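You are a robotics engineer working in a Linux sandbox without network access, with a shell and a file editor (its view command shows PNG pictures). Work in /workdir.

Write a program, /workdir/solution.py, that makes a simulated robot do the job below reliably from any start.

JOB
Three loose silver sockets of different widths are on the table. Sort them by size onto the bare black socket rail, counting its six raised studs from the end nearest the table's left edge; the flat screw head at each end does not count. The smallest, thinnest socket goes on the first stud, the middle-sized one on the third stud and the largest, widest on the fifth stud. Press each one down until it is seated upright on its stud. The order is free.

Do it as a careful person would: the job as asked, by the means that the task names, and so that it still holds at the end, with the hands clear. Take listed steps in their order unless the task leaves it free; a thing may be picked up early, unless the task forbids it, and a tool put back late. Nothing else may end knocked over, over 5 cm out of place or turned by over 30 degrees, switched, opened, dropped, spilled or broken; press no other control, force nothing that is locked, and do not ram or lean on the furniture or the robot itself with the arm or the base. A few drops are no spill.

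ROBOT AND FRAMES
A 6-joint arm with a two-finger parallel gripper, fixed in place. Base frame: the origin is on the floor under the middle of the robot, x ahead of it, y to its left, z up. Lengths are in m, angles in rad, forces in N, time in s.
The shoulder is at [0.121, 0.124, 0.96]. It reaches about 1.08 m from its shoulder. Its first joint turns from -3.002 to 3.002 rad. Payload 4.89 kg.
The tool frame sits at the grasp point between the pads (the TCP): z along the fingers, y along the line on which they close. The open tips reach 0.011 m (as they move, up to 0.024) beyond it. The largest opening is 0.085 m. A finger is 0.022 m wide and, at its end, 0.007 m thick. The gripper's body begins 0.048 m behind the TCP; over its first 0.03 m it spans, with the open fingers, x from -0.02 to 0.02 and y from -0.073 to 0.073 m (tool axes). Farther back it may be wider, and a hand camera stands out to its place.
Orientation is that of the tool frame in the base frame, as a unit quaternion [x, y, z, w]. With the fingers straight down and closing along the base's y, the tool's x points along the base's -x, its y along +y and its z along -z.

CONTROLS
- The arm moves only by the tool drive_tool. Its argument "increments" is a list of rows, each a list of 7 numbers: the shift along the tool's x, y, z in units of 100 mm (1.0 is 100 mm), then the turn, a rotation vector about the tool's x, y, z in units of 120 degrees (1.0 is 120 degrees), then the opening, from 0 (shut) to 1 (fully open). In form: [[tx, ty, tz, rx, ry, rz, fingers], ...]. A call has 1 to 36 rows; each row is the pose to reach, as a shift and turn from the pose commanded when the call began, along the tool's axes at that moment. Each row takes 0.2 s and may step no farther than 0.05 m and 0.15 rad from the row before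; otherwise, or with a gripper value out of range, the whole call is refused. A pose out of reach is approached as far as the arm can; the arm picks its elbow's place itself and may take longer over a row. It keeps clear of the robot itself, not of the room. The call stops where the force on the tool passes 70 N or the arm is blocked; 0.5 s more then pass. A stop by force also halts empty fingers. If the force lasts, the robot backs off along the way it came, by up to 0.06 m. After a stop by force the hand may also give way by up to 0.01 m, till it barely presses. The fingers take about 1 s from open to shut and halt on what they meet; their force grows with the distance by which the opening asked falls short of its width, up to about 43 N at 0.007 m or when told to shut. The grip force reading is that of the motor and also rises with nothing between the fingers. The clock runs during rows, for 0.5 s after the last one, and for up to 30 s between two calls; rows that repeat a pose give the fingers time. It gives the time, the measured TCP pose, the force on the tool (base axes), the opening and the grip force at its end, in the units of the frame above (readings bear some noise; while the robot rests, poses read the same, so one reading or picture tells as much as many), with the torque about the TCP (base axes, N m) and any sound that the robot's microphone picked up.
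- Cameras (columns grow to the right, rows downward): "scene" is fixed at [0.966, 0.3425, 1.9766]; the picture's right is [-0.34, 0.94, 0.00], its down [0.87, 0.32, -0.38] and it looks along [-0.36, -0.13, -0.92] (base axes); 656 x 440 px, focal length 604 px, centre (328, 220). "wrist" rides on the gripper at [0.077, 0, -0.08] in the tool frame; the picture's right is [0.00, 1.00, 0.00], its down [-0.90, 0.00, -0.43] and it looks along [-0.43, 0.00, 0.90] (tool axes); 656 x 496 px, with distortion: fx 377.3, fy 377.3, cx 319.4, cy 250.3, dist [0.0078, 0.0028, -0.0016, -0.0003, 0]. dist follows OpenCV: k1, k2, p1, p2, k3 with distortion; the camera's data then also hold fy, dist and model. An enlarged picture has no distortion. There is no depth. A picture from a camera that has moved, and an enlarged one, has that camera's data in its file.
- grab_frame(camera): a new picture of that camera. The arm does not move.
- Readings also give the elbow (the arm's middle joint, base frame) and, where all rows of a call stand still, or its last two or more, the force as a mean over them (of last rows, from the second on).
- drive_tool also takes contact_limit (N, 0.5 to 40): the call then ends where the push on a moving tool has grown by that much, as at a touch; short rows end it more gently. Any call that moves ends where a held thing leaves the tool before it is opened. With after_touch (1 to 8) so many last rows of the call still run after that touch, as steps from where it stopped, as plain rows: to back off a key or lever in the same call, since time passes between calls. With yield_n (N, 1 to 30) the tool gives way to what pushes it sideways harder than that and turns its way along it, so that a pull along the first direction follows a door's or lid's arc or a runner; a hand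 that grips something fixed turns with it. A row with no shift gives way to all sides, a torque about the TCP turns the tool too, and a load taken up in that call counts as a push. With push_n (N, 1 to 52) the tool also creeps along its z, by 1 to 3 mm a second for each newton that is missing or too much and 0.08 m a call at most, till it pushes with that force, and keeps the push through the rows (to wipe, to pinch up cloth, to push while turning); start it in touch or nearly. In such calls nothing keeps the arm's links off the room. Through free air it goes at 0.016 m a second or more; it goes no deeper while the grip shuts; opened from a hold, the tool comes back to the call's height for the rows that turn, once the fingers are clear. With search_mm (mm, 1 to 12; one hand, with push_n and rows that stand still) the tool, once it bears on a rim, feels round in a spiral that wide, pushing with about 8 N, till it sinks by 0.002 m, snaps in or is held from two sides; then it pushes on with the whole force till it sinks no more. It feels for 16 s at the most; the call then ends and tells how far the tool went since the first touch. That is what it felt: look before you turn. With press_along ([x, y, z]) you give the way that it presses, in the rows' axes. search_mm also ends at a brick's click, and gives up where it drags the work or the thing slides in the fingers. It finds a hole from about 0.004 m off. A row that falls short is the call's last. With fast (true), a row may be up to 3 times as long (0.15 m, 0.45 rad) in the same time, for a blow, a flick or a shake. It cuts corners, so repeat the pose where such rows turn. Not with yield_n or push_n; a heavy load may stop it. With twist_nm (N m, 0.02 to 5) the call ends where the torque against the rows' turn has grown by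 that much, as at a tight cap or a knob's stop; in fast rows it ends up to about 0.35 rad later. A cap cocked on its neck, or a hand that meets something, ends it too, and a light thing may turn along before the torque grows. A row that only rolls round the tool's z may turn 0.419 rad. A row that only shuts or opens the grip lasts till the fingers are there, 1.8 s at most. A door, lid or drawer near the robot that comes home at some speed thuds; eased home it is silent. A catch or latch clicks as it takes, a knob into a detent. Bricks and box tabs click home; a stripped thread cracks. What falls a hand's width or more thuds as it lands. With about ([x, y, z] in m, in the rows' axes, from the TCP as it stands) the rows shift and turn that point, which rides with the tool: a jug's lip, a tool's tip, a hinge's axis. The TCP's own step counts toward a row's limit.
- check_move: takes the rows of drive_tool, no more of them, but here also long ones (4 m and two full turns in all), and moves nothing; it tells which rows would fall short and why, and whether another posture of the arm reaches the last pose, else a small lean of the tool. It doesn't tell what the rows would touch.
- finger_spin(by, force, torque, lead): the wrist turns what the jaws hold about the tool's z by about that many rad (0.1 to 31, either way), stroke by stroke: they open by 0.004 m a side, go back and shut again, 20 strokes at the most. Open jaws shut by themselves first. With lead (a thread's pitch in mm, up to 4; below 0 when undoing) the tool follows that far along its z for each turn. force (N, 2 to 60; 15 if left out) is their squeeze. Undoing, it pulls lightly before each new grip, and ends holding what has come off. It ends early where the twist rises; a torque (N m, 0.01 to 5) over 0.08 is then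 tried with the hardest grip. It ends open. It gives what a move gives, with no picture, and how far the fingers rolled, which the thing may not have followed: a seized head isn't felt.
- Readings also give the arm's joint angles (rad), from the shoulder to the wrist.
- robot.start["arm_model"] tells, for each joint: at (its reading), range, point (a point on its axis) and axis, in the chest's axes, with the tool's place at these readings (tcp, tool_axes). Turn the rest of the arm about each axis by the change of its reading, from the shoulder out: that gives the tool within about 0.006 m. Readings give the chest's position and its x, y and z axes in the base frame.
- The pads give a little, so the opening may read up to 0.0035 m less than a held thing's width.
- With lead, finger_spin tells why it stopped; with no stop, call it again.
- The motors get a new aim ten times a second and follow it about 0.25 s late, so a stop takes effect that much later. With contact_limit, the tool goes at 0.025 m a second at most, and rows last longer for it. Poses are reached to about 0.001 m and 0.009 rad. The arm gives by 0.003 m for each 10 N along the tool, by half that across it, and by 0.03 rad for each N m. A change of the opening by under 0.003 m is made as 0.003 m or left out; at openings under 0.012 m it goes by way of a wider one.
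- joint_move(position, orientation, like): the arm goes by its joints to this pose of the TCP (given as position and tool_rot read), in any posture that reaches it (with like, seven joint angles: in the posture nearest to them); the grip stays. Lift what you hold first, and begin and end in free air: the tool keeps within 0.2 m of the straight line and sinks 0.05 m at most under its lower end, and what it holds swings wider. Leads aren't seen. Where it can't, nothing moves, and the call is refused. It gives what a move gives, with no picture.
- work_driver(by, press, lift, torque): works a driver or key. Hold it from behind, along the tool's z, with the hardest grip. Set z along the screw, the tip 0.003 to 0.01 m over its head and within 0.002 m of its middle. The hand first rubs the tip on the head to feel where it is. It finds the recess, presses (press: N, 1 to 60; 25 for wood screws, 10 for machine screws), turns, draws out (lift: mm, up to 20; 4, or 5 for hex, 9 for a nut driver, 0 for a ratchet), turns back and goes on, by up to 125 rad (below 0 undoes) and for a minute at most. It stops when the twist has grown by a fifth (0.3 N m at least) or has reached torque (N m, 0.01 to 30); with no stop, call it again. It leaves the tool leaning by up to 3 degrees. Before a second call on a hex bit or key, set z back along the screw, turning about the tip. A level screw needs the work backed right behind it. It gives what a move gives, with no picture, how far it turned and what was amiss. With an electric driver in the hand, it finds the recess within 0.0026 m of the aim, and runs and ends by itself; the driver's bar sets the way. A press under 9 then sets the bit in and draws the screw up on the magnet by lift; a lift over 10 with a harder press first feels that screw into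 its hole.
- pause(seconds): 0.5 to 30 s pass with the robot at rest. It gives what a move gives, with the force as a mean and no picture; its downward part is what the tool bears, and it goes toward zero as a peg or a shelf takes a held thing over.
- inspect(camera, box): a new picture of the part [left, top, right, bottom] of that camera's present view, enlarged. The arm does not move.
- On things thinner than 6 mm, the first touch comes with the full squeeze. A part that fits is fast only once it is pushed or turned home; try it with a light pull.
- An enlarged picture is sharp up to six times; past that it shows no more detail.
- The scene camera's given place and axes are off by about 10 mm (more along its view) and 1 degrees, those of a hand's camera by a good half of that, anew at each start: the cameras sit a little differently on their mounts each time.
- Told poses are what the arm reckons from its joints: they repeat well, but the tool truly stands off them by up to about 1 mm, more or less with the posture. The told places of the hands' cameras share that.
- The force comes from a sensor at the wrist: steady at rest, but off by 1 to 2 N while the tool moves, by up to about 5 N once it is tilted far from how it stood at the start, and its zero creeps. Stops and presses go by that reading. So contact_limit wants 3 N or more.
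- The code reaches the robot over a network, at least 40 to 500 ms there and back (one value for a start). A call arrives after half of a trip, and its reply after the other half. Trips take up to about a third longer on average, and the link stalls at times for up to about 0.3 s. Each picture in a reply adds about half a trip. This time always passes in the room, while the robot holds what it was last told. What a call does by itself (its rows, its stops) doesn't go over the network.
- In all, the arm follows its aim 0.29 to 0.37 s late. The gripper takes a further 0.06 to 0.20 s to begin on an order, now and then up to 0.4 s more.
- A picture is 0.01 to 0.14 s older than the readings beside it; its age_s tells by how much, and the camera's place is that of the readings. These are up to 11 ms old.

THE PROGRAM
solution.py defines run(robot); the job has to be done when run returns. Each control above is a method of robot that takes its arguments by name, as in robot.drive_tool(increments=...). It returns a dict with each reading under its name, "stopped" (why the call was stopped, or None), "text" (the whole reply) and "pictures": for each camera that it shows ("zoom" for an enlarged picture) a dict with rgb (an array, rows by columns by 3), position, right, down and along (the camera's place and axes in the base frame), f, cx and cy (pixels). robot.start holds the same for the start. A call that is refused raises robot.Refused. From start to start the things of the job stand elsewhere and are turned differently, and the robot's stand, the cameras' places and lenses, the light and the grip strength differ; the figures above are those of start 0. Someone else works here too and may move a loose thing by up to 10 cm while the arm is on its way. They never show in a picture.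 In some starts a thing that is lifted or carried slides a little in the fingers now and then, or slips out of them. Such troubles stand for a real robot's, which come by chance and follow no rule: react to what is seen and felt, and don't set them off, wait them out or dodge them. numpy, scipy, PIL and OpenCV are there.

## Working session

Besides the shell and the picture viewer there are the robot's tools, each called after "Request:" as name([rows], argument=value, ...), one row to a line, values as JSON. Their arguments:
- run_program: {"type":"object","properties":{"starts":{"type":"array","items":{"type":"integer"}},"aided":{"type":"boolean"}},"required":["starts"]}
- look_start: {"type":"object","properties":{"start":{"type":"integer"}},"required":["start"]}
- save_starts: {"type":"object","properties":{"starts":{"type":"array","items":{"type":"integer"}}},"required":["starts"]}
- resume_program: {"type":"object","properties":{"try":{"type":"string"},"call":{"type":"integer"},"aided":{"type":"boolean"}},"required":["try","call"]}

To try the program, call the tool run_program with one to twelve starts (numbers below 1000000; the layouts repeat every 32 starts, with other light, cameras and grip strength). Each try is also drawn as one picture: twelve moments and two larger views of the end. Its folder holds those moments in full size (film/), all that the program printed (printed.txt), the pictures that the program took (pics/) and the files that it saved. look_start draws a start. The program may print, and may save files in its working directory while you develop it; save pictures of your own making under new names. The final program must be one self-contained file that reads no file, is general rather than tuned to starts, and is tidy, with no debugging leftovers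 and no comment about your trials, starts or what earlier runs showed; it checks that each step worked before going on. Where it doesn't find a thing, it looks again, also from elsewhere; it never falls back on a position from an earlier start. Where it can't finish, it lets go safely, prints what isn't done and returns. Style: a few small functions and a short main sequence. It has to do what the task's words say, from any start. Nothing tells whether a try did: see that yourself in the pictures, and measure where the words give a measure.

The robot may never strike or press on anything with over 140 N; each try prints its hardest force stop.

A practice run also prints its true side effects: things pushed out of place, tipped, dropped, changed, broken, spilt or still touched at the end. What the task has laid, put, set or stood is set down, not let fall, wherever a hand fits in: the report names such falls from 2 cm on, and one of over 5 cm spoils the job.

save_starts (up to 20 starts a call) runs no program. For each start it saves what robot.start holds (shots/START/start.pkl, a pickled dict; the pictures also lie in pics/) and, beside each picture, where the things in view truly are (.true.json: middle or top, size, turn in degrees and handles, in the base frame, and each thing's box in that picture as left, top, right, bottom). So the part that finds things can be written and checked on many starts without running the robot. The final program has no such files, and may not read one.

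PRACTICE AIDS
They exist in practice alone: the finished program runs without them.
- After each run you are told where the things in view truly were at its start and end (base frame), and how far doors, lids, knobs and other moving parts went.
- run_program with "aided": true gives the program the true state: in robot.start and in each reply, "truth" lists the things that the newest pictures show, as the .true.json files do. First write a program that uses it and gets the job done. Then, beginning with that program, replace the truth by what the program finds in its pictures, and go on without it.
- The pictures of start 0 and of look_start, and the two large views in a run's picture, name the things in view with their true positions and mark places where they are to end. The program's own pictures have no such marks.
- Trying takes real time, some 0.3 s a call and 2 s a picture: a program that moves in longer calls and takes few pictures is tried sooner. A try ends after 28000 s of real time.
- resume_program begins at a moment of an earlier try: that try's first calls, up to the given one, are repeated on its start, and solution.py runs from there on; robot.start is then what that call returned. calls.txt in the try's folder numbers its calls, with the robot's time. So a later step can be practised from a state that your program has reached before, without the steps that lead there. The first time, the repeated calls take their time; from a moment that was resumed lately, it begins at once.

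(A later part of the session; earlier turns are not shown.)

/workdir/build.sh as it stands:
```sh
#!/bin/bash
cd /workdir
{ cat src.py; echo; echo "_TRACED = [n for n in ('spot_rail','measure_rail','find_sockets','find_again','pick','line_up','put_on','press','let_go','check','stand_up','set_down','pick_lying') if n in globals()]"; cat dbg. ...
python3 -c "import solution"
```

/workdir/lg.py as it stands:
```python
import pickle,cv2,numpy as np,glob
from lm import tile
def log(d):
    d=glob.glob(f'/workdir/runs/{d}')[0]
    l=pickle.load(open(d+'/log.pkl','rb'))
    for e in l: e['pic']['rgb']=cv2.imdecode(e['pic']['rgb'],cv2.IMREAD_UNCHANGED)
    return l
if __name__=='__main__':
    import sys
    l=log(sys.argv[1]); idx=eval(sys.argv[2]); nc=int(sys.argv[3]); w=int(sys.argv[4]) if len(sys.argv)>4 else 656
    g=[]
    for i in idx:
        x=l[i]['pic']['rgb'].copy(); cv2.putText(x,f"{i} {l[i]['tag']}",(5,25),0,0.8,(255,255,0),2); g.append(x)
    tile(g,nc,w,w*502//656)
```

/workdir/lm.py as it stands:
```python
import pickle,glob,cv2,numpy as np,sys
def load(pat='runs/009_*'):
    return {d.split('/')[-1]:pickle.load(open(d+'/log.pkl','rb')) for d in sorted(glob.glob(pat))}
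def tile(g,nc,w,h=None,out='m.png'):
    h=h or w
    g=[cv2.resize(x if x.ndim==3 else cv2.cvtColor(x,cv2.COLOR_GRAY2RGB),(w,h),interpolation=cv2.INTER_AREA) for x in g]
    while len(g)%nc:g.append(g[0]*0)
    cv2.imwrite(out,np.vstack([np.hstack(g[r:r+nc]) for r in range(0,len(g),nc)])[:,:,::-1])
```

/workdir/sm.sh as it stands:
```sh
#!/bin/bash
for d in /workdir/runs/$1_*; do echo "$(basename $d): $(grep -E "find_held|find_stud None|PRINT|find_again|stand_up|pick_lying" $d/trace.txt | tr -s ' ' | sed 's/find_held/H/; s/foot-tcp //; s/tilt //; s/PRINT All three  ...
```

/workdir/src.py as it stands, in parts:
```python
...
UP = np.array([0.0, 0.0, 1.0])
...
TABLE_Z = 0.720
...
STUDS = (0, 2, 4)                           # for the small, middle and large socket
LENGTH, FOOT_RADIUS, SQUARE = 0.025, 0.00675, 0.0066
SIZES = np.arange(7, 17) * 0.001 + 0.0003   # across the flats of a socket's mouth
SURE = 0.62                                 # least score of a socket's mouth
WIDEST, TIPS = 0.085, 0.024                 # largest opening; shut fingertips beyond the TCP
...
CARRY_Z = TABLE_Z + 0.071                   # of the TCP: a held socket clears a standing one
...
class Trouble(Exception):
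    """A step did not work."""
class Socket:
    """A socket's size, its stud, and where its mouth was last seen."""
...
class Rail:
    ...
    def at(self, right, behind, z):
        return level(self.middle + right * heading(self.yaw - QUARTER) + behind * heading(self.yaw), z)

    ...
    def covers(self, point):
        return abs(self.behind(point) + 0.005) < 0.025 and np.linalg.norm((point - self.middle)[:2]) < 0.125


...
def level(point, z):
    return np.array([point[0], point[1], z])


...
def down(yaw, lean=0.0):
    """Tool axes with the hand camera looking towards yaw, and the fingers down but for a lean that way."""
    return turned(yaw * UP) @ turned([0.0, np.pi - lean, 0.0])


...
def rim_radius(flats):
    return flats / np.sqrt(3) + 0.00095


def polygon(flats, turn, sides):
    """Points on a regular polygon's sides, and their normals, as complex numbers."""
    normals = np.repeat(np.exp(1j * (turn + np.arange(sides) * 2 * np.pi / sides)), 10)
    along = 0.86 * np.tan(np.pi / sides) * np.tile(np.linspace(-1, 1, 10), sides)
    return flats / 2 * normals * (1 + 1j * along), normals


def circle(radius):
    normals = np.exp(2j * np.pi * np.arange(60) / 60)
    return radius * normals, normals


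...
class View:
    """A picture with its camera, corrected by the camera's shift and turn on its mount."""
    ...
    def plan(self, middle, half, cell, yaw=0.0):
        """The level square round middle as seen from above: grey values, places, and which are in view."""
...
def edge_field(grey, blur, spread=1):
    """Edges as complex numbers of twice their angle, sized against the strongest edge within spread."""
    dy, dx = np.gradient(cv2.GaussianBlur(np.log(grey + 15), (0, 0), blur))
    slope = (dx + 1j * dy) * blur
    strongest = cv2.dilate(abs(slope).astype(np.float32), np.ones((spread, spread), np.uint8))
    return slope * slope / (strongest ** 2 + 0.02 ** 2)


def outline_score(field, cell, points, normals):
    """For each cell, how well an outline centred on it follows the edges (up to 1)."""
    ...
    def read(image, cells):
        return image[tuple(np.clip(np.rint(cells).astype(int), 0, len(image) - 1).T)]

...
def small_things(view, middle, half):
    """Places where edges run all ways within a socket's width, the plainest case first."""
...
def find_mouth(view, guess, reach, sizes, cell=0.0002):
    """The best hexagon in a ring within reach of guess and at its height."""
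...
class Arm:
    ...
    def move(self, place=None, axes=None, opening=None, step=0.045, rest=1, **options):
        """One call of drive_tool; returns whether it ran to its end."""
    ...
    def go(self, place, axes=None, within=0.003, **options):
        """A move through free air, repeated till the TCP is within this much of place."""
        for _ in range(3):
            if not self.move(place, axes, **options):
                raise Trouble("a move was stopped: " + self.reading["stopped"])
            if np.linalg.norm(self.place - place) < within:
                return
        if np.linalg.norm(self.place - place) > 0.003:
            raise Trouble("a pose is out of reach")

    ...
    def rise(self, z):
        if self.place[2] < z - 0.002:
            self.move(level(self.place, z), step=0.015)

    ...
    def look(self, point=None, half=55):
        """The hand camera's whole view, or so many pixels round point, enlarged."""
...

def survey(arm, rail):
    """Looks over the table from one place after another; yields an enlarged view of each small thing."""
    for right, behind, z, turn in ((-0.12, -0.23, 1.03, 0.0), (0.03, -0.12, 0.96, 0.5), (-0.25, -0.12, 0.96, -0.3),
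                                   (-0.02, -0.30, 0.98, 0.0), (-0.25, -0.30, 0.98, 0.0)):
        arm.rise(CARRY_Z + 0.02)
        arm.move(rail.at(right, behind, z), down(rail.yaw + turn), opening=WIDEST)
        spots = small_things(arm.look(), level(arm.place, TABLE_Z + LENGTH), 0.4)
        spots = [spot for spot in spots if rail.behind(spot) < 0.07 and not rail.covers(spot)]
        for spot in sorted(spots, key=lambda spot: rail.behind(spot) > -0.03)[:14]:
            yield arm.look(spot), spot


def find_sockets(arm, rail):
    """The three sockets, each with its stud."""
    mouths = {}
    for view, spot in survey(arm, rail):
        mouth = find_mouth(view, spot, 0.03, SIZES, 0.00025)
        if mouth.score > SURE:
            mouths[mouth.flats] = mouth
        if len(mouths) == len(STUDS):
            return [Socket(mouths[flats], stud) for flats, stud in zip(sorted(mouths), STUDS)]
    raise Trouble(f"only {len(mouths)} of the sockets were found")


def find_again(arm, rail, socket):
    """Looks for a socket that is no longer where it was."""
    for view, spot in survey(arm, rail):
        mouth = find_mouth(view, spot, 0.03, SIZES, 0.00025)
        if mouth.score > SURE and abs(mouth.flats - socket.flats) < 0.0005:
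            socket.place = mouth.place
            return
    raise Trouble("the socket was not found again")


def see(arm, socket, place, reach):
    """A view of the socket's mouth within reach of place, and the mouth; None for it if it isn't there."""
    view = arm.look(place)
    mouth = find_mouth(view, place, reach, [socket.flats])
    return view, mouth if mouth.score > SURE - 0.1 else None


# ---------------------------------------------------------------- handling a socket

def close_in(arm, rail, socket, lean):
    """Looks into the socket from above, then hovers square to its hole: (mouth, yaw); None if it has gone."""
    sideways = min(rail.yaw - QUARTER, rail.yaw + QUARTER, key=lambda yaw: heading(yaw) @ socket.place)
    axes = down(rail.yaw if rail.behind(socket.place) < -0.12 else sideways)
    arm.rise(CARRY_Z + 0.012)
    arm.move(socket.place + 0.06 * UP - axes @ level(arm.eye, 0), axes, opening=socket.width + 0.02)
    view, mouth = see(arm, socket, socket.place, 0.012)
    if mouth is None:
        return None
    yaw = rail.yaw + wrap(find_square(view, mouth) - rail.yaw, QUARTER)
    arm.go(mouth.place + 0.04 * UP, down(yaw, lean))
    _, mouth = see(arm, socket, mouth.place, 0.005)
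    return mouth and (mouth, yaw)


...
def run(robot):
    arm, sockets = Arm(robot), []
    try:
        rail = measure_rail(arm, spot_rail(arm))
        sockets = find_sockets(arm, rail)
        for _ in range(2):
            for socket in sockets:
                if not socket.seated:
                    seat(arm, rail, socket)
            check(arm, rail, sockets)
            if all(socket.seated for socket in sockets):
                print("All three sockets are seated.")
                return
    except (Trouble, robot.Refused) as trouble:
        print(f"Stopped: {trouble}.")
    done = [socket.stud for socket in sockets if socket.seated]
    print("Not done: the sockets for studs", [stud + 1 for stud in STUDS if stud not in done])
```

View /workdir/m.png

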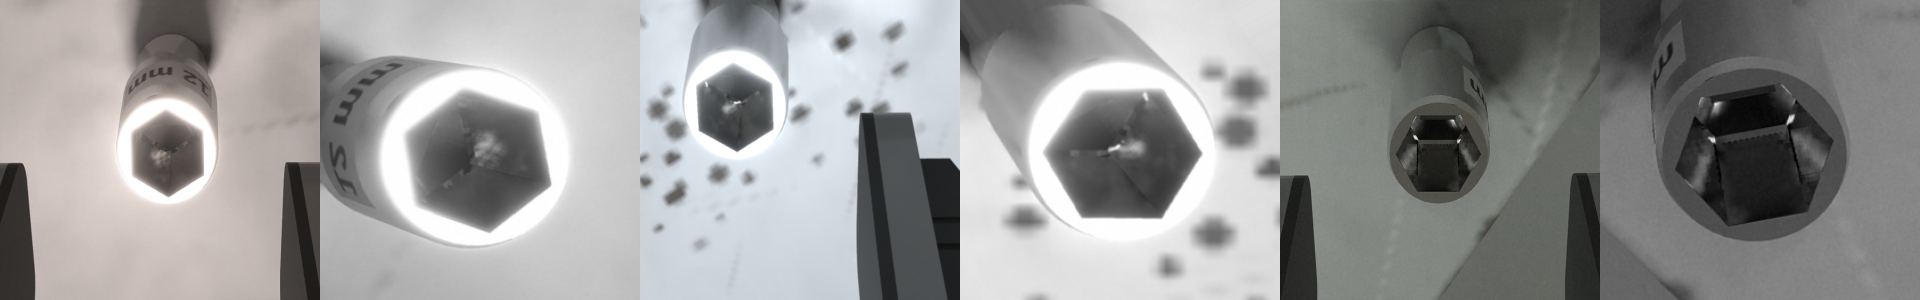

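```bash
cd /workdir && cat > t_size2.py <<'EOF'
import glob,sys,numpy as np,pickle
from multiprocessing import Pool
import src as S
from lg import log
FL={0.014:0.0083,0.017:0.0123,0.019:0.0143}
SP=(1,5,9,13)
def scores(view,guess,reach,cell):
    grey, places, inside = view.plan(guess, reach + 0.012, cell)
    within=np.linalg.norm(places - guess, axis=2) <= reach
    res=[]
    for sp in SP:
        field = S.edge_field(grey, 1.0, sp) * inside
        r=[]
        for flats in S.SIZES:
            ring = S.outline_score(field, cell, *S.circle(S.rim_radius(flats)))
            sides = np.array([S.outline_score(field, cell, *S.polygon(flats, t, 6)) for t in np.radians(np.arange(0,60,5))])
            r.append(((2 * sides - np.roll(sides, 6, axis=0) + ring) / 3 * within).max())
        res.append(r)
    return np.array(res)
def one(d):
    out=[]
    for i,e in enumerate(log(d)):
        if e['tag'] not in('pick','find_sockets') or not e['args'] or not e['truth']: continue
        g=e['args'][0]
        kind='far' if e['tag']!='pick' else 'hover' if np.linalg.norm((g-e['p'])[:2])<0.01 else 'top'
        ts=[t for t in e['truth'] if t['name']=='socket' and np.linalg.norm(np.array(t['centre'])[:2]-g[:2])<0.028]
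        t=min(ts,key=lambda t:np.linalg.norm(np.array(t['centre'])[:2]-g[:2])) if ts else None
        v=S.View(e['pic'],e['mount'])
        sc=scores(v,g,*((0.03,0.00025) if kind=='far' else (0.01,0.0002)))
        out.append((d,i,kind,FL[t['size'][0]] if t else None,sc))
    return out
if __name__=='__main__':
    ds=[d.split('/')[-1] for d in sorted(glob.glob('runs/01[13]_*'))]
    with Pool(2) as p: r=sum(p.map(one,ds),[])
    pickle.dump(r,open('size2.pkl','wb'))
    for kind in('far','top','hover'):
        for j,sp in enumerate(SP):
            tr=[];mg=[];fa=[]
            for d,i,k,f,sc in r:
                if k!=kind: continue
                if f is None: fa.append(sc[j].max()); continue
                m=abs(S.SIZES-f)<1e-4; tr.append(sc[j][m][0]); mg.append(sc[j][m][0]-sc[j][~m].max())
            print(kind,sp,'true',np.round(sorted(tr)[:6],2),'margin',np.round(sorted(mg)[:6],2),'false',np.round(sorted(fa)[-4:],2))
EOF
time OMP_NUM_THREADS=1 python3 t_size2.py
```

```text
Still running in the background as job /tmp/bash_jobs.1000/b4f83379430a (pid 3508).
```

```bash
cat /tmp/bash_jobs.1000/b4f83379430a/stdout /tmp/bash_jobs.1000/b4f83379430a/stderr
```

```text
far 1 true [0.43 0.44 0.59 0.61 0.65 0.67] margin [-0.13 -0.12  0.05  0.07  0.1   0.11] false [0.45 0.46 0.46 0.46]
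far 5 true [0.29 0.32 0.37 0.44 0.44 0.47] margin [-0.09 -0.04  0.06  0.06  0.09  0.15] false [0.31 0.31 0.32 0.32]
far 9 true [0.24 0.26 0.29 0.31 0.31 0.34] margin [-0.11 -0.07  0.04  0.04  0.06  0.06] false [0.28 0.28 0.29 0.3 ]
far 13 true [0.2  0.22 0.25 0.25 0.26 0.26] margin [-0.13 -0.08 -0.01  0.    0.02  0.02] false [0.24 0.25 0.25 0.27]
top 1 true [0.53 0.55 0.58 0.6  0.61 0.62] margin [0.03 0.08 0.09 0.09 0.11 0.11] false [0.39]
top 5 true [0.28 0.3  0.35 0.37 0.37 0.39] margin [0.05 0.05 0.07 0.08 0.08 0.09] false [0.23]
top 9 true [0.24 0.27 0.27 0.29 0.3  0.31] margin [0.03 0.03 0.04 0.05 0.06 0.07] false [0.22]
top 13 true [0.2  0.23 0.24 0.24 0.25 0.26] margin [0.01 0.02 0.03 0.04 0.04 0.05] false [0.21]
hover 1 true [0.68 0.69 0.7  0.72 0.73 0.74] margin [0.06 0.15 0.15 0.17 0.19 0.19] false []
hover 5 true [0.35 0.39 0.57 0.58 0.58 0.59] margin [-0.05  0.07  0.22  0.24  0.26  0.26] false []
hover 9 true [0.33 0.36 0.46 0.49 0.5  0.5 ] margin [-0.05  0.06  0.15  0.2   0.21  0.21] false []
hover 13 true [0.3  0.31 0.39 0.39 0.39 0.39] margin [-0.07  0.03  0.12  0.16  0.17  0.18] false []

real	10m52.624s
user	20m26.834s
sys	0m9.962s
```

```bash
cd /workdir && cat collect.py | head -80; cat > t_l0.py <<'EOF'
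from lg import *
for s in (25,26,27,28):
    l=log(f'014_start{s}')
    print(s,len(l),[ (e['tag'],e['k']) for e in l])
e=l[-1]; print([t for t in e['truth'] if t['name']=='socket'])
EOF
python3 t_l0.py
```

```text
import numpy as np, cv2, pickle
from scipy.spatial.transform import Rotation as Rot
UP=np.array([0,0,1.])
def down(yaw,lean=0):
    return (Rot.from_euler('z',yaw)*Rot.from_euler('y',np.pi-lean)).as_matrix()
def unit(a): return np.array([np.cos(a),np.sin(a),0])
class Arm:
    def __init__(s,robot):
        s.r=robot; s.last=robot.start; s.w=s.last['width']; s.log=[]
        c=robot.start['pictures']['wrist']
        s.cR=s.R.T@np.array([c['right'],c['down'],c['along']]).T; s.cp=s.R.T@(c['position']-s.p); s.c=c
    @property
    def p(s): return np.array(s.last['position'])
    @property
    def R(s): return Rot.from_quat(s.last['tool_rot']).as_matrix()
    def move(s,p=None,R=None,w=None,step=0.045,hold=0,**kw):
        p=s.p if p is None else np.array(p,float); R=s.R if R is None else R
        if w is not None: s.w=w
        d=s.R.T@(p-s.p); rv=Rot.from_matrix(s.R.T@R).as_rotvec()
        n=int(max(1,np.ceil(np.linalg.norm(d)/step),np.ceil(np.linalg.norm(rv)/0.14)))
        rows=[[*(d*k/n/0.1),*(rv*k/n/np.radians(120)),min(1,s.w/0.085)] for k in range(1,n+1)]
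        rows+=[rows[-1]]*hold
        s.last=s.r.drive_tool(increments=[[float(x) for x in r] for r in rows],**kw)
        return s.last
    def exact(s,p,R):
        for i in range(4):
            s.move(p,R,hold=1)
            if np.linalg.norm(s.p-p)<0.0004: break
        return i
    def look(s,tag,P=None,half=55,**info):
        if P is None: box=[0,0,656,496]
        else:
            q=s.cR.T@(s.R.T@(P-s.p)-s.cp); u=s.c['cx']+s.c['f']*q[0]/q[2]; v=s.c['cy']+s.c['f']*q[1]/q[2]
            box=[int(max(0,u-half)),int(max(0,v-half)),int(min(656,u+half)),int(min(496,v+half))]
        r=s.r.inspect(camera='wrist',box=box)
        s.log.append(dict(tag=tag,pic=r['pictures']['zoom'],truth=r.get('truth'),p=s.p,R=s.R,box=box,**info))
        return r
def short(r):
    return ' '.join(str(r.get(k,'')) for k in ('time_s','position','wrist_force','width','heard','stopped'))[:200]
def run(robot):
    th=robot.start['truth']
    socks=[t for t in th if t['name']=='socket']; studs=[t for t in th if t['name']=='socket stud']
    a=Arm(robot)
    s0=np.array(studs[0]['centre']);u=np.array(studs[2]['centre'])-s0; u/=np.linalg.norm(u); yaw=np.arctan2(u[1],u[0])+np.pi/2
    v=unit(yaw); R=down(yaw); mid=s0+0.0825*u; mid[2]=0.7365
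    def tr(k,r):
        x=[x for x in r['truth'] if x['name']=='socket' and x['size'][0]==socks[k]['size'][0]]
        print('   T',[(y['centre'],y['yaw'],y['tilt'],y['foot_top_z']) for y in x], 'tcp',a.p)
        return x[0] if x else None
    q=s0-0.04*u-0.25*v; q[2]=0.98
    a.move(q,R,hold=1); r=a.look('survey')
    for k,t in enumerate(socks): a.look('far',np.array(t['centre'])+0.012*UP,k=k)
    for dy,lean,dist in [(0,0,0.27),(0.8,0,0.21),(-0.8,0,0.21),(0,0.35,0.2),(0,0,0.16)]:
        Rk=down(yaw+dy,lean)
        cam=mid-dist*(Rk@a.cR[:,2])
        a.move(cam-Rk@a.cp,Rk,hold=1); a.look('calib')
    for k,(t,st) in enumerate(zip(socks,studs)):
        t=tr(k,r) or t
        c=np.array(t['centre']); s=np.array(st['centre']); top=c+0.0125*UP
        ty=yaw if (c-s0)@v<-0.1 else yaw-np.pi/2
        q=top+0.077*unit(ty)+0.06*UP
        a.move(q,down(ty),w=0.04,hold=1); r=a.look('top',top,k=k); t=tr(k,r) or t
        c=np.array(t['centre']);top=c+0.0125*UP
        gy=yaw+(np.radians(t['yaw'])-yaw+np.pi/4)%(np.pi/2)-np.pi/4
        a.move([c[0],c[1],0.785],down(gy),hold=1); r=a.look('hover',top,k=k); t=tr(k,r) or t
        c=np.array(t['centre'])
        a.exact([c[0],c[1],0.775],down(gy))
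        r=a.move([c[0],c[1],0.7545],down(gy),step=0.005,contact_limit=6)
        r=a.move(w=0,hold=2); print(k,'grip',short(r))
        tr(k,a.look('grip',a.p-0.018*UP,75,k=k))
        r=a.move([c[0],c[1],0.786],step=0.015); print(k,'lift',short(r))
        tr(k,a.look('lift',a.p-0.018*UP,75,k=k))
        r=a.move([s[0],s[1],0.786],R,step=0.025); print(k,'carry',short(r))
        n=a.exact([s[0],s[1],0.776],R)
        r=a.look('over',a.p-0.018*UP,75,k=k); tr(k,r)
        if a.last['width']<0.008:
            a.move(a.p+0.06*UP,w=0.085); r=a.look('lost'); tr(k,r); continue
        r=a.move(a.p-[0,0,0.013],step=0.002,contact_limit=5); print(k,'touch',n,short(r))
        r=a.move(w=0.032,hold=2)
        a.move([s[0],s[1],0.79],R)
25 13 [('survey', 0), ('far', 0), ('far', 1), ('far', 2), ('hover', 0), ('hover', 0), ('top', 0), ('hover', 1), ('hover', 1), ('top', 1), ('hover', 2), ('hover', 2), ('top', 2)]
26 13 [('survey', 0), ('far', 0), ('far', 1), ('far', 2), ('hover', 0), ('hover', 0), ('top', 0), ('hover', 1), ('hover', 1), ('top', 1), ('hover', 2), ('hover', 2), ('top', 2)]
27 13 [('survey', 0), ('far', 0), ('far', 1), ('far', 2), ('hover', 0), ('hover', 0), ('top', 0), ('hover', 1), ('hover', 1), ('top', 1), ('hover', 2), ('hover', 2), ('top', 2)]
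28 13 [('survey', 0), ('far', 0), ('far', 1), ('far', 2), ('hover', 0), ('hover', 0), ('top', 0), ('hover', 1), ('hover', 1), ('top', 1), ('hover', 2), ('hover', 2), ('top', 2)]Traceback (most recent call last):
  File "/workdir/t_l0.py", line 5, in <module>
    e=l[-1]; print([t for t in e['truth'] if t['name']=='socket'])
                                             ~^^^^^^^^
TypeError: string indices must be integers, not 'str'
```

```bash
cd /workdir && cat > t_l0.py <<'EOF'
from lg import *
g=[]
for s in (25,26,27,28):
    l=log(f'014_start{s}')
    for e in l:
        if e['tag']=='top': print(s,e['k'],e['truth'])
    g+=[e['pic']['rgb'] for e in l if e['tag']=='top']
print(l[1].keys(), l[1]['rail'], l[1]['pic']['f'],l[1]['pic']['rgb'].shape, l[4]['p'],l[5]['p'],l[6]['p'])
tile(g,6,320,320)
EOF
python3 t_l0.py
```

```text
25 0 {'name': 'socket', 'centre': [0.269, 0.669, 0.727], 'size': [0.014, 0.014, 0.025], 'yaw': 106.0, 'tilt': 93, 'foot_top_z': [0.717, 0.737]}
25 1 {'name': 'socket', 'centre': [0.203, 0.637, 0.729], 'size': [0.017, 0.017, 0.025], 'yaw': 80.0, 'tilt': 90, 'foot_top_z': [0.717, 0.741]}
25 2 {'name': 'socket', 'centre': [0.419, 0.679, 0.73], 'size': [0.019, 0.019, 0.025], 'yaw': -132.0, 'tilt': 90, 'foot_top_z': [0.718, 0.741]}
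26 0 {'name': 'socket', 'centre': [0.282, 0.615, 0.727], 'size': [0.014, 0.014, 0.025], 'yaw': 79.0, 'tilt': 90, 'foot_top_z': [0.719, 0.735]}
26 1 {'name': 'socket', 'centre': [0.214, 0.668, 0.729], 'size': [0.017, 0.017, 0.025], 'yaw': -94.0, 'tilt': 82, 'foot_top_z': [0.718, 0.74]}
26 2 {'name': 'socket', 'centre': [0.335, 0.605, 0.73], 'size': [0.019, 0.019, 0.025], 'yaw': -56.0, 'tilt': 90, 'foot_top_z': [0.719, 0.74]}
27 0 {'name': 'socket', 'centre': [0.189, 0.592, 0.727], 'size': [0.014, 0.014, 0.025], 'yaw': -140.0, 'tilt': 92, 'foot_top_z': [0.717, 0.737]}
27 1 {'name': 'socket', 'centre': [-0.01, 0.61, 0.729], 'size': [0.017, 0.017, 0.025], 'yaw': -127.0, 'tilt': 90, 'foot_top_z': [0.72, 0.737]}
27 2 {'name': 'socket', 'centre': [0.3, 0.623, 0.73], 'size': [0.019, 0.019, 0.025], 'yaw': 77.0, 'tilt': 90, 'foot_top_z': [0.717, 0.743]}
28 0 {'name': 'socket', 'centre': [0.013, 0.646, 0.727], 'size': [0.014, 0.014, 0.025], 'yaw': -75.0, 'tilt': 93, 'foot_top_z': [0.719, 0.735]}
28 1 {'name': 'socket', 'centre': [0.061, 0.695, 0.729], 'size': [0.017, 0.017, 0.025], 'yaw': 42.0, 'tilt': 82, 'foot_top_z': [0.717, 0.74]}
28 2 {'name': 'socket', 'centre': [0.234, 0.727, 0.73], 'size': [0.019, 0.019, 0.025], 'yaw': -75.0, 'tilt': 90, 'foot_top_z': [0.717, 0.743]}
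dict_keys(['tag', 'k', 'pic', 'mount', 'p', 'R', 'truth', 'rail']) [[0.17998752 0.86303689 0.73496717]
 [0.21298728 0.86291052 0.73496717]
 [0.24598703 0.86278414 0.73496717]
 [0.27898679 0.86265776 0.73496717]
 [0.31198655 0.86253138 0.73496717]
 [0.34498631 0.862405   0.73496717]] 1725.1 (502, 656, 3) [0.0129 0.6459 0.7995] [0.0132 0.646  0.7998] [-0.0678  0.6489  0.8055]
```

View /workdir/m.png

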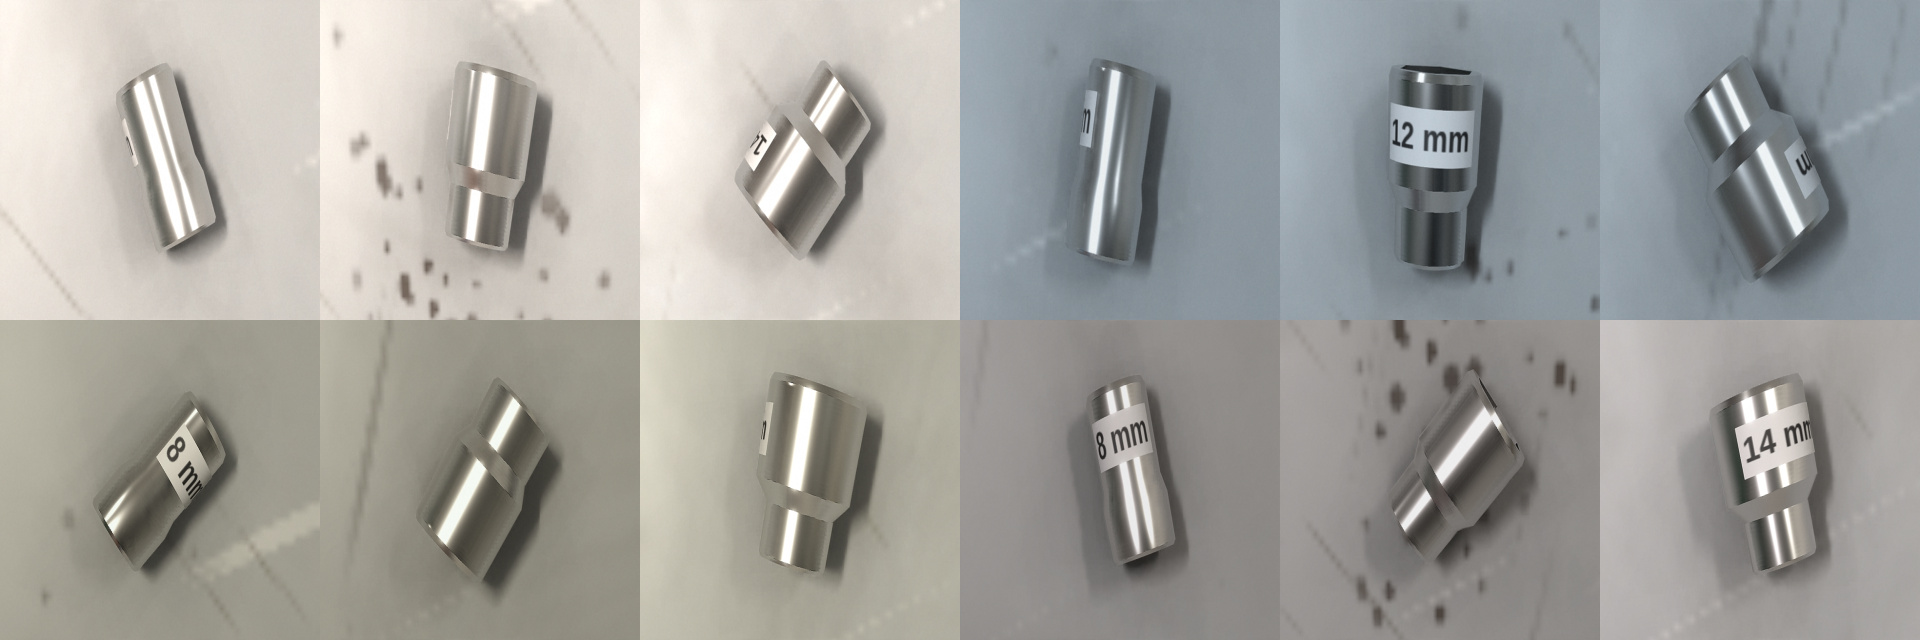

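```bash
cd /workdir && cp src.py src_v2.py && python3 - <<'EOF'
s=open('src.py').read()
a=s.index('def survey(arm, rail):'); b=s.index('# ---------------------------------------------------------------- handling a socket')
s=s[:a]+'''def survey(arm, rail):
    """Looks over the table from one place after another; yields enlarged views of the small things seen there."""
    for right, behind, z, turn in ((-0.12, -0.23, 1.03, 0.0), (0.03, -0.12, 0.96, 0.5), (-0.25, -0.12, 0.96, -0.3),
                                   (-0.02, -0.30, 0.98, 0.0), (-0.25, -0.30, 0.98, 0.0)):
        arm.rise(CARRY_Z + 0.02)
        arm.move(rail.at(right, behind, z), down(rail.yaw + turn), opening=WIDEST)
        spots = small_things(arm.look(), level(arm.place, TABLE_Z + LENGTH), 0.4)
        spots = [spot for spot in spots if rail.behind(spot) < 0.06 and not rail.covers(spot)]
        yield [(arm.look(spot), spot) for spot in sorted(spots, key=lambda spot: rail.behind(spot) > -0.03)[:10]]


def standing_mouths(arm, rail, views):
    """Goes close to each likely mouth in these views; yields it once two looks running agree on its size."""
    mouths = [find_mouth(view, spot, 0.03, SIZES, 0.00025) for view, spot in views]
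    for mouth in sorted(mouths, key=lambda mouth: -mouth.score):
        for turn in (0.0, 0.6, -0.6):
            if mouth.score < LIKELY:
                break
            arm.move(mouth.place + 0.05 * UP, down(rail.yaw + turn))
            before, mouth = mouth, find_mouth(arm.look(mouth.place), mouth.place, 0.008, SIZES)
            if mouth.score > SURE and mouth.flats == before.flats:
                yield mouth
                break


def find_sockets(arm, rail):
    """The three sockets, each with its stud."""
    mouths = {}
    for views in survey(arm, rail):
        for mouth in standing_mouths(arm, rail, views):
            mouths[mouth.flats] = mouth
            if len(mouths) == len(STUDS):
                return [Socket(mouths[flats], stud) for flats, stud in zip(sorted(mouths), STUDS)]
    raise Trouble(f"only {len(mouths)} of the sockets were found")


def find_again(arm, rail, socket):
    """Looks for a socket that is no longer where it was."""
    for views in survey(arm, rail):
        for mouth in standing_mouths(arm, rail, views):
            if mouth.flats == socket.flats:
                socket.place = mouth.place
                return
    raise Trouble("the socket was not found again")


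def see(arm, socket, place, reach, least=LIKELY):
    """A view of the socket's mouth within reach of place, and the mouth; None for it if it isn't there."""
    view = arm.look(place)
    mouth = find_mouth(view, place, reach, [socket.flats])
    return view, mouth if mouth.score > least else None


'''+s[b:]
s=s.replace('''SURE = 0.62                                 # least score of a socket's mouth''','''LIKELY, SURE = 0.45, 0.6                    # scores of an outline's match with a picture''')
s=s.replace("_, mouth = see(arm, socket, mouth.place, 0.005)\n","_, mouth = see(arm, socket, mouth.place, 0.005, SURE)\n")
s=s.replace("for _ in range(2):\n            for socket","for _ in range(3):\n            for socket")
open('src.py','w').write(s)
EOF
./build.sh
```

```text
(no output)
```

Request:
run_program(starts=[29,30,31,39,132,245,1003,5012])

```text
start 29: the program ran to its end; ended at 165 s after 128 calls; force stops 0; side effects: none; picture: runs/015_start29/film.png
truly, at the start (base frame, m): socket middle [0.151, 0.592, 0.732], turned 22.0 degrees; socket stud middle [0.282, 0.812, 0.728], turned 0.0 degrees; socket middle [0.076, 0.64, 0.732], turned 15.0 degrees; socket stud middle [0.348, 0.812, 0.728], turned 0.0 degrees; socket middle [0.31, 0.737, 0.732], turned 90.0 degrees; socket stud middle [0.414, 0.812, 0.728], turned 0.0 degrees
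truly, at the end (base frame, m): socket middle [0.282, 0.812, 0.742], turned 0.0 degrees; socket stud middle [0.282, 0.812, 0.728], turned 0.0 degrees; socket middle [0.348, 0.812, 0.742], turned 0.0 degrees; socket stud middle [0.348, 0.812, 0.728], turned 0.0 degrees; socket middle [0.414, 0.812, 0.742], turned 90.0 degrees; socket stud middle [0.414, 0.812, 0.728], turned 0.0 degrees; bolt middle [0.366, 0.865, 0.729], turned 10.0 degrees; bolt middle [0.441, 0.865, 0.729], turned 35.0 degrees; air valve lever middle [0.303, 0.93, 0.927], turned to 0.0 degrees (shut 0.0, open 90.0); nut middle [0.526, 0.795, 0.724], turned 0.0 degrees; nut middle [0.554, 0.801, 0.724], turned 25.0 degrees; nut middle [0.582, 0.807, 0.724], turned 50.0 degrees; pressure knob middle [0.22, 0.977, 0.962], turned to 135.0 degrees (shut 0.0, open 270.0); spanner middle [0.13, 0.83, 0.724], turned 8.0 degrees; spanner middle [0.12, 0.775, 0.723], turned 3.0 degrees; hex key middle [0.57, 0.93, 0.722], turned -50.0 degrees
truly, parts that move: air valve lever turns from 0 (shut) to 90 (open) degrees: 0 at the start, 0 to 0 on the way, 0 at the end; pressure knob turns from 0 (shut) to 270 (open) degrees: 135 at the start, 135 to 135 on the way, 135 at the end; compressor switch turns from 0 (shut) to 90 (open) degrees: 0 at the start, 0 to 0 on the way, 0 at the end; safety valve ring slides from 0 (shut) to 8 (open) mm: -0 at the start, -0 to -0 on the way, -0 at the end; drain cock turns from 0 (shut) to 90 (open) degrees: 0 at the start, 0 to 0 on the way, 0 at the end
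All three sockets are seated.

start 30: the program ran to its end; ended at 160 s after 123 calls; force stops 0; side effects: none; picture: runs/015_start30/film.png
truly, at the start (base frame, m): socket middle [0.225, 0.657, 0.732], turned -128.0 degrees; socket stud middle [0.232, 0.862, 0.728], turned 0.0 degrees; socket middle [0.025, 0.713, 0.732], turned 93.0 degrees; socket stud middle [0.298, 0.862, 0.728], turned 0.0 degrees; socket middle [0.284, 0.683, 0.732], turned -11.0 degrees; socket stud middle [0.364, 0.862, 0.728], turned 0.0 degrees; spanner middle [0.07, 0.825, 0.723], turned 3.0 degrees; spanner middle [0.08, 0.88, 0.724], turned 8.0 degrees; compressor switch middle [0.012, 0.983, 0.908], turned to 0.0 degrees (shut 0.0, open 90.0)
truly, at the end (base frame, m): socket middle [0.232, 0.862, 0.742], turned -97.0 degrees; socket stud middle [0.232, 0.862, 0.728], turned 0.0 degrees; socket middle [0.298, 0.862, 0.742], turned 89.0 degrees; socket stud middle [0.298, 0.862, 0.728], turned 0.0 degrees; socket middle [0.364, 0.862, 0.742], turned -4.0 degrees; socket stud middle [0.364, 0.862, 0.728], turned 0.0 degrees; bolt middle [0.31, 0.915, 0.729], turned 10.0 degrees; bolt middle [0.385, 0.915, 0.729], turned 35.0 degrees; air valve lever middle [0.253, 0.98, 0.927], turned to 0.0 degrees (shut 0.0, open 90.0); nut middle [0.47, 0.845, 0.724], turned 0.0 degrees; nut middle [0.498, 0.851, 0.724], turned 25.0 degrees; air line plug middle [0.455, 0.966, 0.726], turned 0.0 degrees; nut middle [0.526, 0.857, 0.724], turned 50.0 degrees; pressure knob middle [0.17, 1.027, 0.962], turned to 135.0 degrees (shut 0.0, open 270.0); spanner middle [0.08, 0.88, 0.724], turned 8.0 degrees; spanner middle [0.07, 0.825, 0.723], turned 3.0 degrees
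truly, parts that move: compressor switch turns from 0 (shut) to 90 (open) degrees: 0 at the start, 0 to 0 on the way, 0 at the end; air valve lever turns from 0 (shut) to 90 (open) degrees: 0 at the start, 0 to 0 on the way, 0 at the end; pressure knob turns from 0 (shut) to 270 (open) degrees: 135 at the start, 135 to 135 on the way, 135 at the end; safety valve ring slides from 0 (shut) to 8 (open) mm: -0 at the start, -0 to -0 on the way, -0 at the end; drain cock turns from 0 (shut) to 90 (open) degrees: 0 at the start, 0 to 0 on the way, 0 at the end
All three sockets are seated.

start 31: the program ran to its end; ended at 156 s after 123 calls; force stops 0; side effects: none; picture: runs/015_start31/film.png
truly, at the start (base frame, m): socket middle [0.33, 0.54, 0.732], turned -127.0 degrees; socket stud middle [0.232, 0.812, 0.728], turned 0.0 degrees; socket middle [0.161, 0.658, 0.732], turned -2.0 degrees; socket stud middle [0.298, 0.812, 0.728], turned 0.0 degrees; socket middle [0.356, 0.665, 0.732], turned -51.0 degrees; socket stud middle [0.364, 0.812, 0.728], turned 0.0 degrees
truly, at the end (base frame, m): socket middle [0.232, 0.812, 0.742], turned -90.0 degrees; socket stud middle [0.232, 0.812, 0.728], turned 0.0 degrees; socket middle [0.298, 0.812, 0.742], turned 0.0 degrees; socket stud middle [0.298, 0.812, 0.728], turned 0.0 degrees; socket middle [0.364, 0.812, 0.742], turned -91.0 degrees; socket stud middle [0.364, 0.812, 0.728], turned 0.0 degrees; bolt middle [0.326, 0.865, 0.729], turned 10.0 degrees; bolt middle [0.401, 0.865, 0.729], turned 35.0 degrees; air valve lever middle [0.253, 0.93, 0.927], turned to 0.0 degrees (shut 0.0, open 90.0); nut middle [0.486, 0.795, 0.724], turned 0.0 degrees; air line plug middle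 [0.455, 0.916, 0.726], turned 0.0 degrees; nut middle [0.514, 0.801, 0.724], turned 25.0 degrees; pressure knob middle [0.17, 0.977, 0.962], turned to 135.0 degrees (shut 0.0, open 270.0); spanner middle [0.08, 0.83, 0.724], turned 8.0 degrees; hex key middle [0.52, 0.93, 0.722], turned -50.0 degrees; spanner middle [0.07, 0.775, 0.723], turned 3.0 degrees
truly, parts that move: air valve lever turns from 0 (shut) to 90 (open) degrees: 0 at the start, 0 to 0 on the way, 0 at the end; pressure knob turns from 0 (shut) to 270 (open) degrees: 135 at the start, 135 to 135 on the way, 135 at the end
All three sockets are seated.

start 39: the program ran to its end; ended at 181 s after 126 calls; force stops 0; side effects: none; picture: runs/015_start39/film.png
truly, at the start (base frame, m): socket middle [0.189, 0.608, 0.732], turned 125.0 degrees; socket stud middle [0.232, 0.812, 0.728], turned 0.0 degrees; socket middle [0.088, 0.713, 0.732], turned 82.0 degrees; socket stud middle [0.298, 0.812, 0.728], turned 0.0 degrees; socket middle [0.228, 0.63, 0.732], turned -76.0 degrees; socket stud middle [0.364, 0.812, 0.728], turned 0.0 degrees; air valve lever middle [0.253, 0.93, 0.927], turned to 0.0 degrees (shut 0.0, open 90.0); spanner middle [0.07, 0.775, 0.723], turned 3.0 degrees
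truly, at the end (base frame, m): socket middle [0.232, 0.812, 0.742], turned 90.0 degrees; socket stud middle [0.232, 0.812, 0.728], turned 0.0 degrees; socket middle [0.298, 0.812, 0.742], turned 90.0 degrees; socket stud middle [0.298, 0.812, 0.728], turned 0.0 degrees; socket middle [0.364, 0.812, 0.742], turned -90.0 degrees; socket stud middle [0.364, 0.812, 0.728], turned 0.0 degrees; bolt middle [0.331, 0.865, 0.729], turned 10.0 degrees; bolt middle [0.406, 0.865, 0.729], turned 35.0 degrees; air valve lever middle [0.253, 0.93, 0.927], turned to 0.0 degrees (shut 0.0, open 90.0); nut middle [0.491, 0.795, 0.724], turned 0.0 degrees; air line plug middle [0.455, 0.916, 0.726], turned 0.0 degrees; nut middle [0.519, 0.801, 0.724], turned 25.0 degrees; nut middle [0.547, 0.807, 0.724], turned 50.0 degrees; spanner middle [0.08, 0.83, 0.724], turned 8.0 degrees; hex key middle [0.52, 0.93, 0.722], turned -50.0 degrees; spanner middle [0.07, 0.775, 0.723], turned 3.0 degrees
truly, parts that move: air valve lever turns from 0 (shut) to 90 (open) degrees: 0 at the start, 0 to 0 on the way, 0 at the end
All three sockets are seated.

start 132: the program ran to its end; ended at 153 s after 121 calls; force stops 0; side effects: none; picture: runs/015_start132/film.png
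truly, at the start (base frame, m): socket middle [0.159, 0.482, 0.732], turned 113.0 degrees; socket stud middle [0.182, 0.762, 0.728], turned 0.0 degrees; socket middle [0.055, 0.623, 0.732], turned 106.0 degrees; socket stud middle [0.248, 0.762, 0.728], turned 0.0 degrees; socket middle [0.245, 0.532, 0.732], turned -49.0 degrees; socket stud middle [0.314, 0.762, 0.728], turned 0.0 degrees; spanner middle [0.02, 0.725, 0.723], turned 3.0 degrees; air valve lever middle [0.203, 0.88, 0.927], turned to 0.0 degrees (shut 0.0, open 90.0)
truly, at the end (base frame, m): socket middle [0.182, 0.762, 0.742], turned 89.0 degrees; socket stud middle [0.182, 0.762, 0.728], turned 0.0 degrees; socket middle [0.248, 0.762, 0.742], turned 95.0 degrees; socket stud middle [0.248, 0.762, 0.728], turned 0.0 degrees; socket middle [0.314, 0.762, 0.742], turned -89.0 degrees; socket stud middle [0.314, 0.762, 0.728], turned 0.0 degrees; bolt middle [0.278, 0.815, 0.729], turned 10.0 degrees; air valve lever middle [0.203, 0.88, 0.927], turned to 0.0 degrees (shut 0.0, open 90.0); bolt middle [0.353, 0.815, 0.729], turned 35.0 degrees; nut middle [0.438, 0.745, 0.724], turned 0.0 degrees; air line plug middle [0.405, 0.866, 0.726], turned 0.0 degrees; nut middle [0.466, 0.751, 0.724], turned 25.0 degrees; spanner middle [0.03, 0.78, 0.724], turned 8.0 degrees; spanner middle [0.02, 0.725, 0.723], turned 3.0 degrees; hex key middle [0.47, 0.88, 0.722], turned -50.0 degrees; drain cock middle [0.02, 0.881, 0.741], turned to 0.0 degrees (shut 0.0, open 90.0)
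truly, parts that move: air valve lever turns from 0 (shut) to 90 (open) degrees: 0 at the start, 0 to 0 on the way, 0 at the end; compressor switch turns from 0 (shut) to 90 (open) degrees: 0 at the start, 0 to 0 on the way, 0 at the end; drain cock turns from 0 (shut) to 90 (open) degrees: 0 at the start, 0 to 0 on the way, 0 at the end
All three sockets are seated.

start 245: the program ran to its end; ended at 170 s after 123 calls; force stops 0; side effects: none; picture: runs/015_start245/film.png
truly, at the start (base frame, m): socket middle [0.474, 0.419, 0.732], turned -161.0 degrees; socket stud middle [0.738, 0.41, 0.728], turned -45.0 degrees; socket middle [0.465, 0.525, 0.732], turned -101.0 degrees; socket stud middle [0.785, 0.363, 0.728], turned -45.0 degrees; socket middle [0.684, 0.391, 0.732], turned 83.0 degrees; socket stud middle [0.832, 0.317, 0.728], turned -45.0 degrees; spanner middle [0.598, 0.498, 0.723], turned -42.0 degrees; compressor switch middle [0.668, 0.651, 0.908], turned to 0.0 degrees (shut 0.0, open 90.0); spanner middle [0.644, 0.53, 0.724], turned -37.0 degrees; safety valve ring middle [0.719, 0.663, 0.979], slid to -0.0 (shut 0.0, open 0.008)
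truly, at the end (base frame, m): socket middle [0.738, 0.41, 0.742], turned -136.0 degrees; socket stud middle [0.738, 0.41, 0.728], turned -45.0 degrees; socket middle [0.785, 0.363, 0.742], turned -135.0 degrees; socket stud middle [0.785, 0.363, 0.728], turned -45.0 degrees; socket middle [0.832, 0.317, 0.742], turned 45.0 degrees; socket stud middle [0.832, 0.317, 0.728], turned -45.0 degrees; bolt middle [0.817, 0.421, 0.729], turned -35.0 degrees; bolt middle [0.87, 0.368, 0.729], turned -10.0 degrees; air valve lever middle [0.837, 0.479, 0.927], turned to 0.0 degrees (shut 0.0, open 90.0); nut middle [0.88, 0.258, 0.724], turned -45.0 degrees; nut middle [0.904, 0.243, 0.724], turned -20.0 degrees; nut middle [0.928, 0.227, 0.724], turned 5.0 degrees; air line plug middle [0.969, 0.326, 0.726], turned -45.0 degrees; pressure knob middle [0.811, 0.571, 0.962], turned to 135.0 degrees (shut 0.0, open 270.0); spanner middle [0.644, 0.53, 0.724], turned -37.0 degrees; spanner middle [0.598, 0.498, 0.723], turned -42.0 degrees
truly, parts that move: compressor switch turns from 0 (shut) to 90 (open) degrees: 0 at the start, 0 to 0 on the way, 0 at the end; safety valve ring slides from 0 (shut) to 8 (open) mm: -0 at the start, -0 to -0 on the way, -0 at the end; air valve lever turns from 0 (shut) to 90 (open) degrees: 0 at the start, 0 to 0 on the way, 0 at the end; pressure knob turns from 0 (shut) to 270 (open) degrees: 135 at the start, 135 to 135 on the way, 135 at the end; drain cock turns from 0 (shut) to 90 (open) degrees: 0 at the start, 0 to 0 on the way, 0 at the end
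All three sockets are seated.

start 1003: the program ran to its end; ended at 7 s after 6 calls; force stops 0; side effects: none; picture: runs/015_start1003/film.png
truly, at the start (base frame, m): socket middle [0.116, 0.692, 0.732], turned 47.0 degrees; socket stud middle [0.182, 0.862, 0.728], turned 0.0 degrees; socket middle [0.097, 0.771, 0.732], turned -110.0 degrees; socket stud middle [0.248, 0.862, 0.728], turned 0.0 degrees; socket middle [0.23, 0.787, 0.732], turned -153.0 degrees; socket stud middle [0.314, 0.862, 0.728], turned 0.0 degrees; nut middle [0.425, 0.845, 0.724], turned 0.0 degrees
truly, at the end (base frame, m): socket middle [0.116, 0.692, 0.732], turned 47.0 degrees; socket stud middle [0.182, 0.862, 0.728], turned 0.0 degrees; socket middle [0.097, 0.771, 0.732], turned -110.0 degrees; socket stud middle [0.248, 0.862, 0.728], turned 0.0 degrees; socket middle [0.23, 0.787, 0.732], turned -153.0 degrees; socket stud middle [0.314, 0.862, 0.728], turned 0.0 degrees; bolt middle [0.265, 0.915, 0.729], turned 10.0 degrees; air valve lever middle [0.203, 0.98, 0.927], turned to 0.0 degrees (shut 0.0, open 90.0); bolt middle [0.34, 0.915, 0.729], turned 35.0 degrees; nut middle [0.425, 0.845, 0.724], turned 0.0 degrees; nut middle [0.453, 0.851, 0.724], turned 25.0 degrees; air line plug middle [0.405, 0.966, 0.726], turned 0.0 degrees; spanner middle [0.03, 0.88, 0.724], turned 8.0 degrees; spanner middle [0.02, 0.825, 0.723], turned 3.0 degrees; nut middle [0.481, 0.857, 0.724], turned 50.0 degrees; hex key middle [0.47, 0.98, 0.722], turned -50.0 degrees
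truly, parts that move: air valve lever turns from 0 (shut) to 90 (open) degrees: 0 at the start, 0 to 0 on the way, 0 at the end
Stopped: the hand camera does not see the rail.
Not done: the sockets for studs [1, 3, 5]

start 5012: the program ran to its end; ended at 162 s after 132 calls; force stops 0; side effects: none; picture: runs/015_start5012/film.png
truly, at the start (base frame, m): socket middle [0.278, 0.642, 0.732], turned 149.0 degrees; socket stud middle [0.282, 0.862, 0.728], turned 0.0 degrees; socket middle [0.14, 0.719, 0.732], turned 164.0 degrees; socket stud middle [0.348, 0.862, 0.728], turned 0.0 degrees; socket middle [0.344, 0.696, 0.732], turned 146.0 degrees; socket stud middle [0.414, 0.862, 0.728], turned 0.0 degrees
truly, at the end (base frame, m): socket middle [0.282, 0.862, 0.742], turned 179.0 degrees; socket stud middle [0.282, 0.862, 0.728], turned 0.0 degrees; socket middle [0.348, 0.862, 0.742], turned -180.0 degrees; socket stud middle [0.348, 0.862, 0.728], turned 0.0 degrees; socket middle [0.414, 0.862, 0.742], turned -180.0 degrees; socket stud middle [0.414, 0.862, 0.728], turned 0.0 degrees; bolt middle [0.351, 0.915, 0.729], turned 10.0 degrees; bolt middle [0.426, 0.915, 0.729], turned 35.0 degrees; air valve lever middle [0.303, 0.98, 0.927], turned to 0.0 degrees (shut 0.0, open 90.0); nut middle [0.511, 0.845, 0.724], turned 0.0 degrees; nut middle [0.539, 0.851, 0.724], turned 25.0 degrees; air line plug middle [0.505, 0.966, 0.726], turned 0.0 degrees; nut middle [0.567, 0.857, 0.724], turned 50.0 degrees; pressure knob middle [0.22, 1.027, 0.962], turned to 135.0 degrees (shut 0.0, open 270.0); hex key middle [0.57, 0.98, 0.722], turned -50.0 degrees; spanner middle [0.13, 0.88, 0.724], turned 8.0 degrees
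truly, parts that move: air valve lever turns from 0 (shut) to 90 (open) degrees: 0 at the start, 0 to 0 on the way, 0 at the end; pressure knob turns from 0 (shut) to 270 (open) degrees: 135 at the start, 135 to 135 on the way, 135 at the end; compressor switch turns from 0 (shut) to 90 (open) degrees: 0 at the start, 0 to 0 on the way, 0 at the end; safety valve ring slides from 0 (shut) to 8 (open) mm: -0 at the start, -0 to -0 on the way, -0 at the end; drain cock turns from 0 (shut) to 90 (open) degrees: 0 at the start, 0 to 0 on the way, 0 at the end
All three sockets are seated.
```

```bash
cd /workdir && cat runs/015_start1003/trace.txt; echo; ./sm.sh 015; ls runs/015_start1003/pics; python3 - <<'EOF'
import cv2,glob
from lm import tile
f=sorted(glob.glob('runs/015_start1003/pics/*.png'))
print(f)
tile([cv2.imread(x)[:,:,::-1] for x in f if 'scene' in x][:1]+[cv2.imread(x)[:,:,::-1] for x in f if 'zoom' in x][:3],2,800,600)
EOF
```

```text
spot_rail []
   find_stud_row [0.1712, 0.8386, 0.735, 0.0062]
measure_rail []
     #1 3.5 [0.2546, 0.7985, 0.8993] [0.9, 0.3, 0.1] 0.0851   
     #2 look 0 
   find_stud_row None
     #3 4.8 [0.2537, 0.7817, 0.9347] [0.5, -0.6, 0.1] 0.0851   
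     #4 look 1 
   find_stud_row None
     #5 6.4 [0.2538, 0.8119, 0.8711] [0.0, 0.0, -0.1] 0.0851   
     #6 look 2 
   find_stud_row None
PRINT Stopped: the hand camera does not see the rail.
PRINT Not done: the sockets for studs [1, 3, 5]
015_start1003: PRINT Stopped: the hand camera does not see the rail.;PRINT Not done: the sockets for studs [1, 3, 5]; snaps: 
015_start132:  H 0.59 [0.9, 0.4, 33.7] [0.5, -0.3]; H 0.67 [0.9, 0.1, 34.0] [-0.3, 0.4]; H 0.68 [0.1, 0.3, 34.3] [0.0, -0.1];OK; snaps: 25 35 25 
015_start245:  H 0.60 [0.7, 0.3, 34.2] [0.1, -0.1]; H 0.61 [-0.4, 0.5, 35.2] [-0.4, -0.2]; H 0.59 [-0.6, 0.2, 34.9] [0.3, 0.1];OK; snaps: 25 35 35 
015_start29:  H 0.62 [-0.2, -0.1, 35.5] [0.1, -0.2]; H 0.70 [0.2, -0.4, 34.8] [-0.1, 0.1]; H 0.73 [-1.2, -0.2, 35.0] [-0.0, -0.2];OK; snaps: 25 35 35 
015_start30:  H 0.57 [0.2, -0.2, 34.8] [-0.1, 0.0]; H 0.66 [0.4, -0.2, 34.9] [0.1, 0.1]; H 0.62 [0.6, 0.0, 34.5] [0.7, -0.0];OK; snaps: 35 35 25 
015_start31:  H 0.63 [-0.2, 0.7, 33.8] [-0.0, 0.0]; find_stud None; H 0.66 [0.6, 0.5, 34.5] [-0.1, 0.0]; H 0.65 [0.3, 0.6, 34.3] [0.5, 0.6];OK; snaps: 25 35 25 
015_start39:  H 0.63 [-0.6, -1.4, 34.1] [0.5, 0.0]; H 0.69 [-0.1, -1.4, 34.4] [-0.4, -0.1]; H 0.69 [-0.1, -1.3, 35.2] [0.1, -0.1];OK; snaps: 25 25 25 
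015_start5012:  H 0.61 [1.0, 0.2, 34.1] [0.1, -0.1]; H 0.69 [-0.3, -0.2, 34.8] [0.4, -0.1]; H 0.66 [1.5, -0.1, 34.2] [-4.4, 0.2];OK; snaps: 25 35 25 
000_scene.json
000_scene.png
000_wrist.json
000_wrist.png
002_zoom.json
002_zoom.png
004_zoom.json
004_zoom.png
007_zoom.json
007_zoom.png
['runs/015_start1003/pics/000_scene.png', 'runs/015_start1003/pics/000_wrist.png', 'runs/015_start1003/pics/002_zoom.png', 'runs/015_start1003/pics/004_zoom.png', 'runs/015_start1003/pics/007_zoom.png']
```

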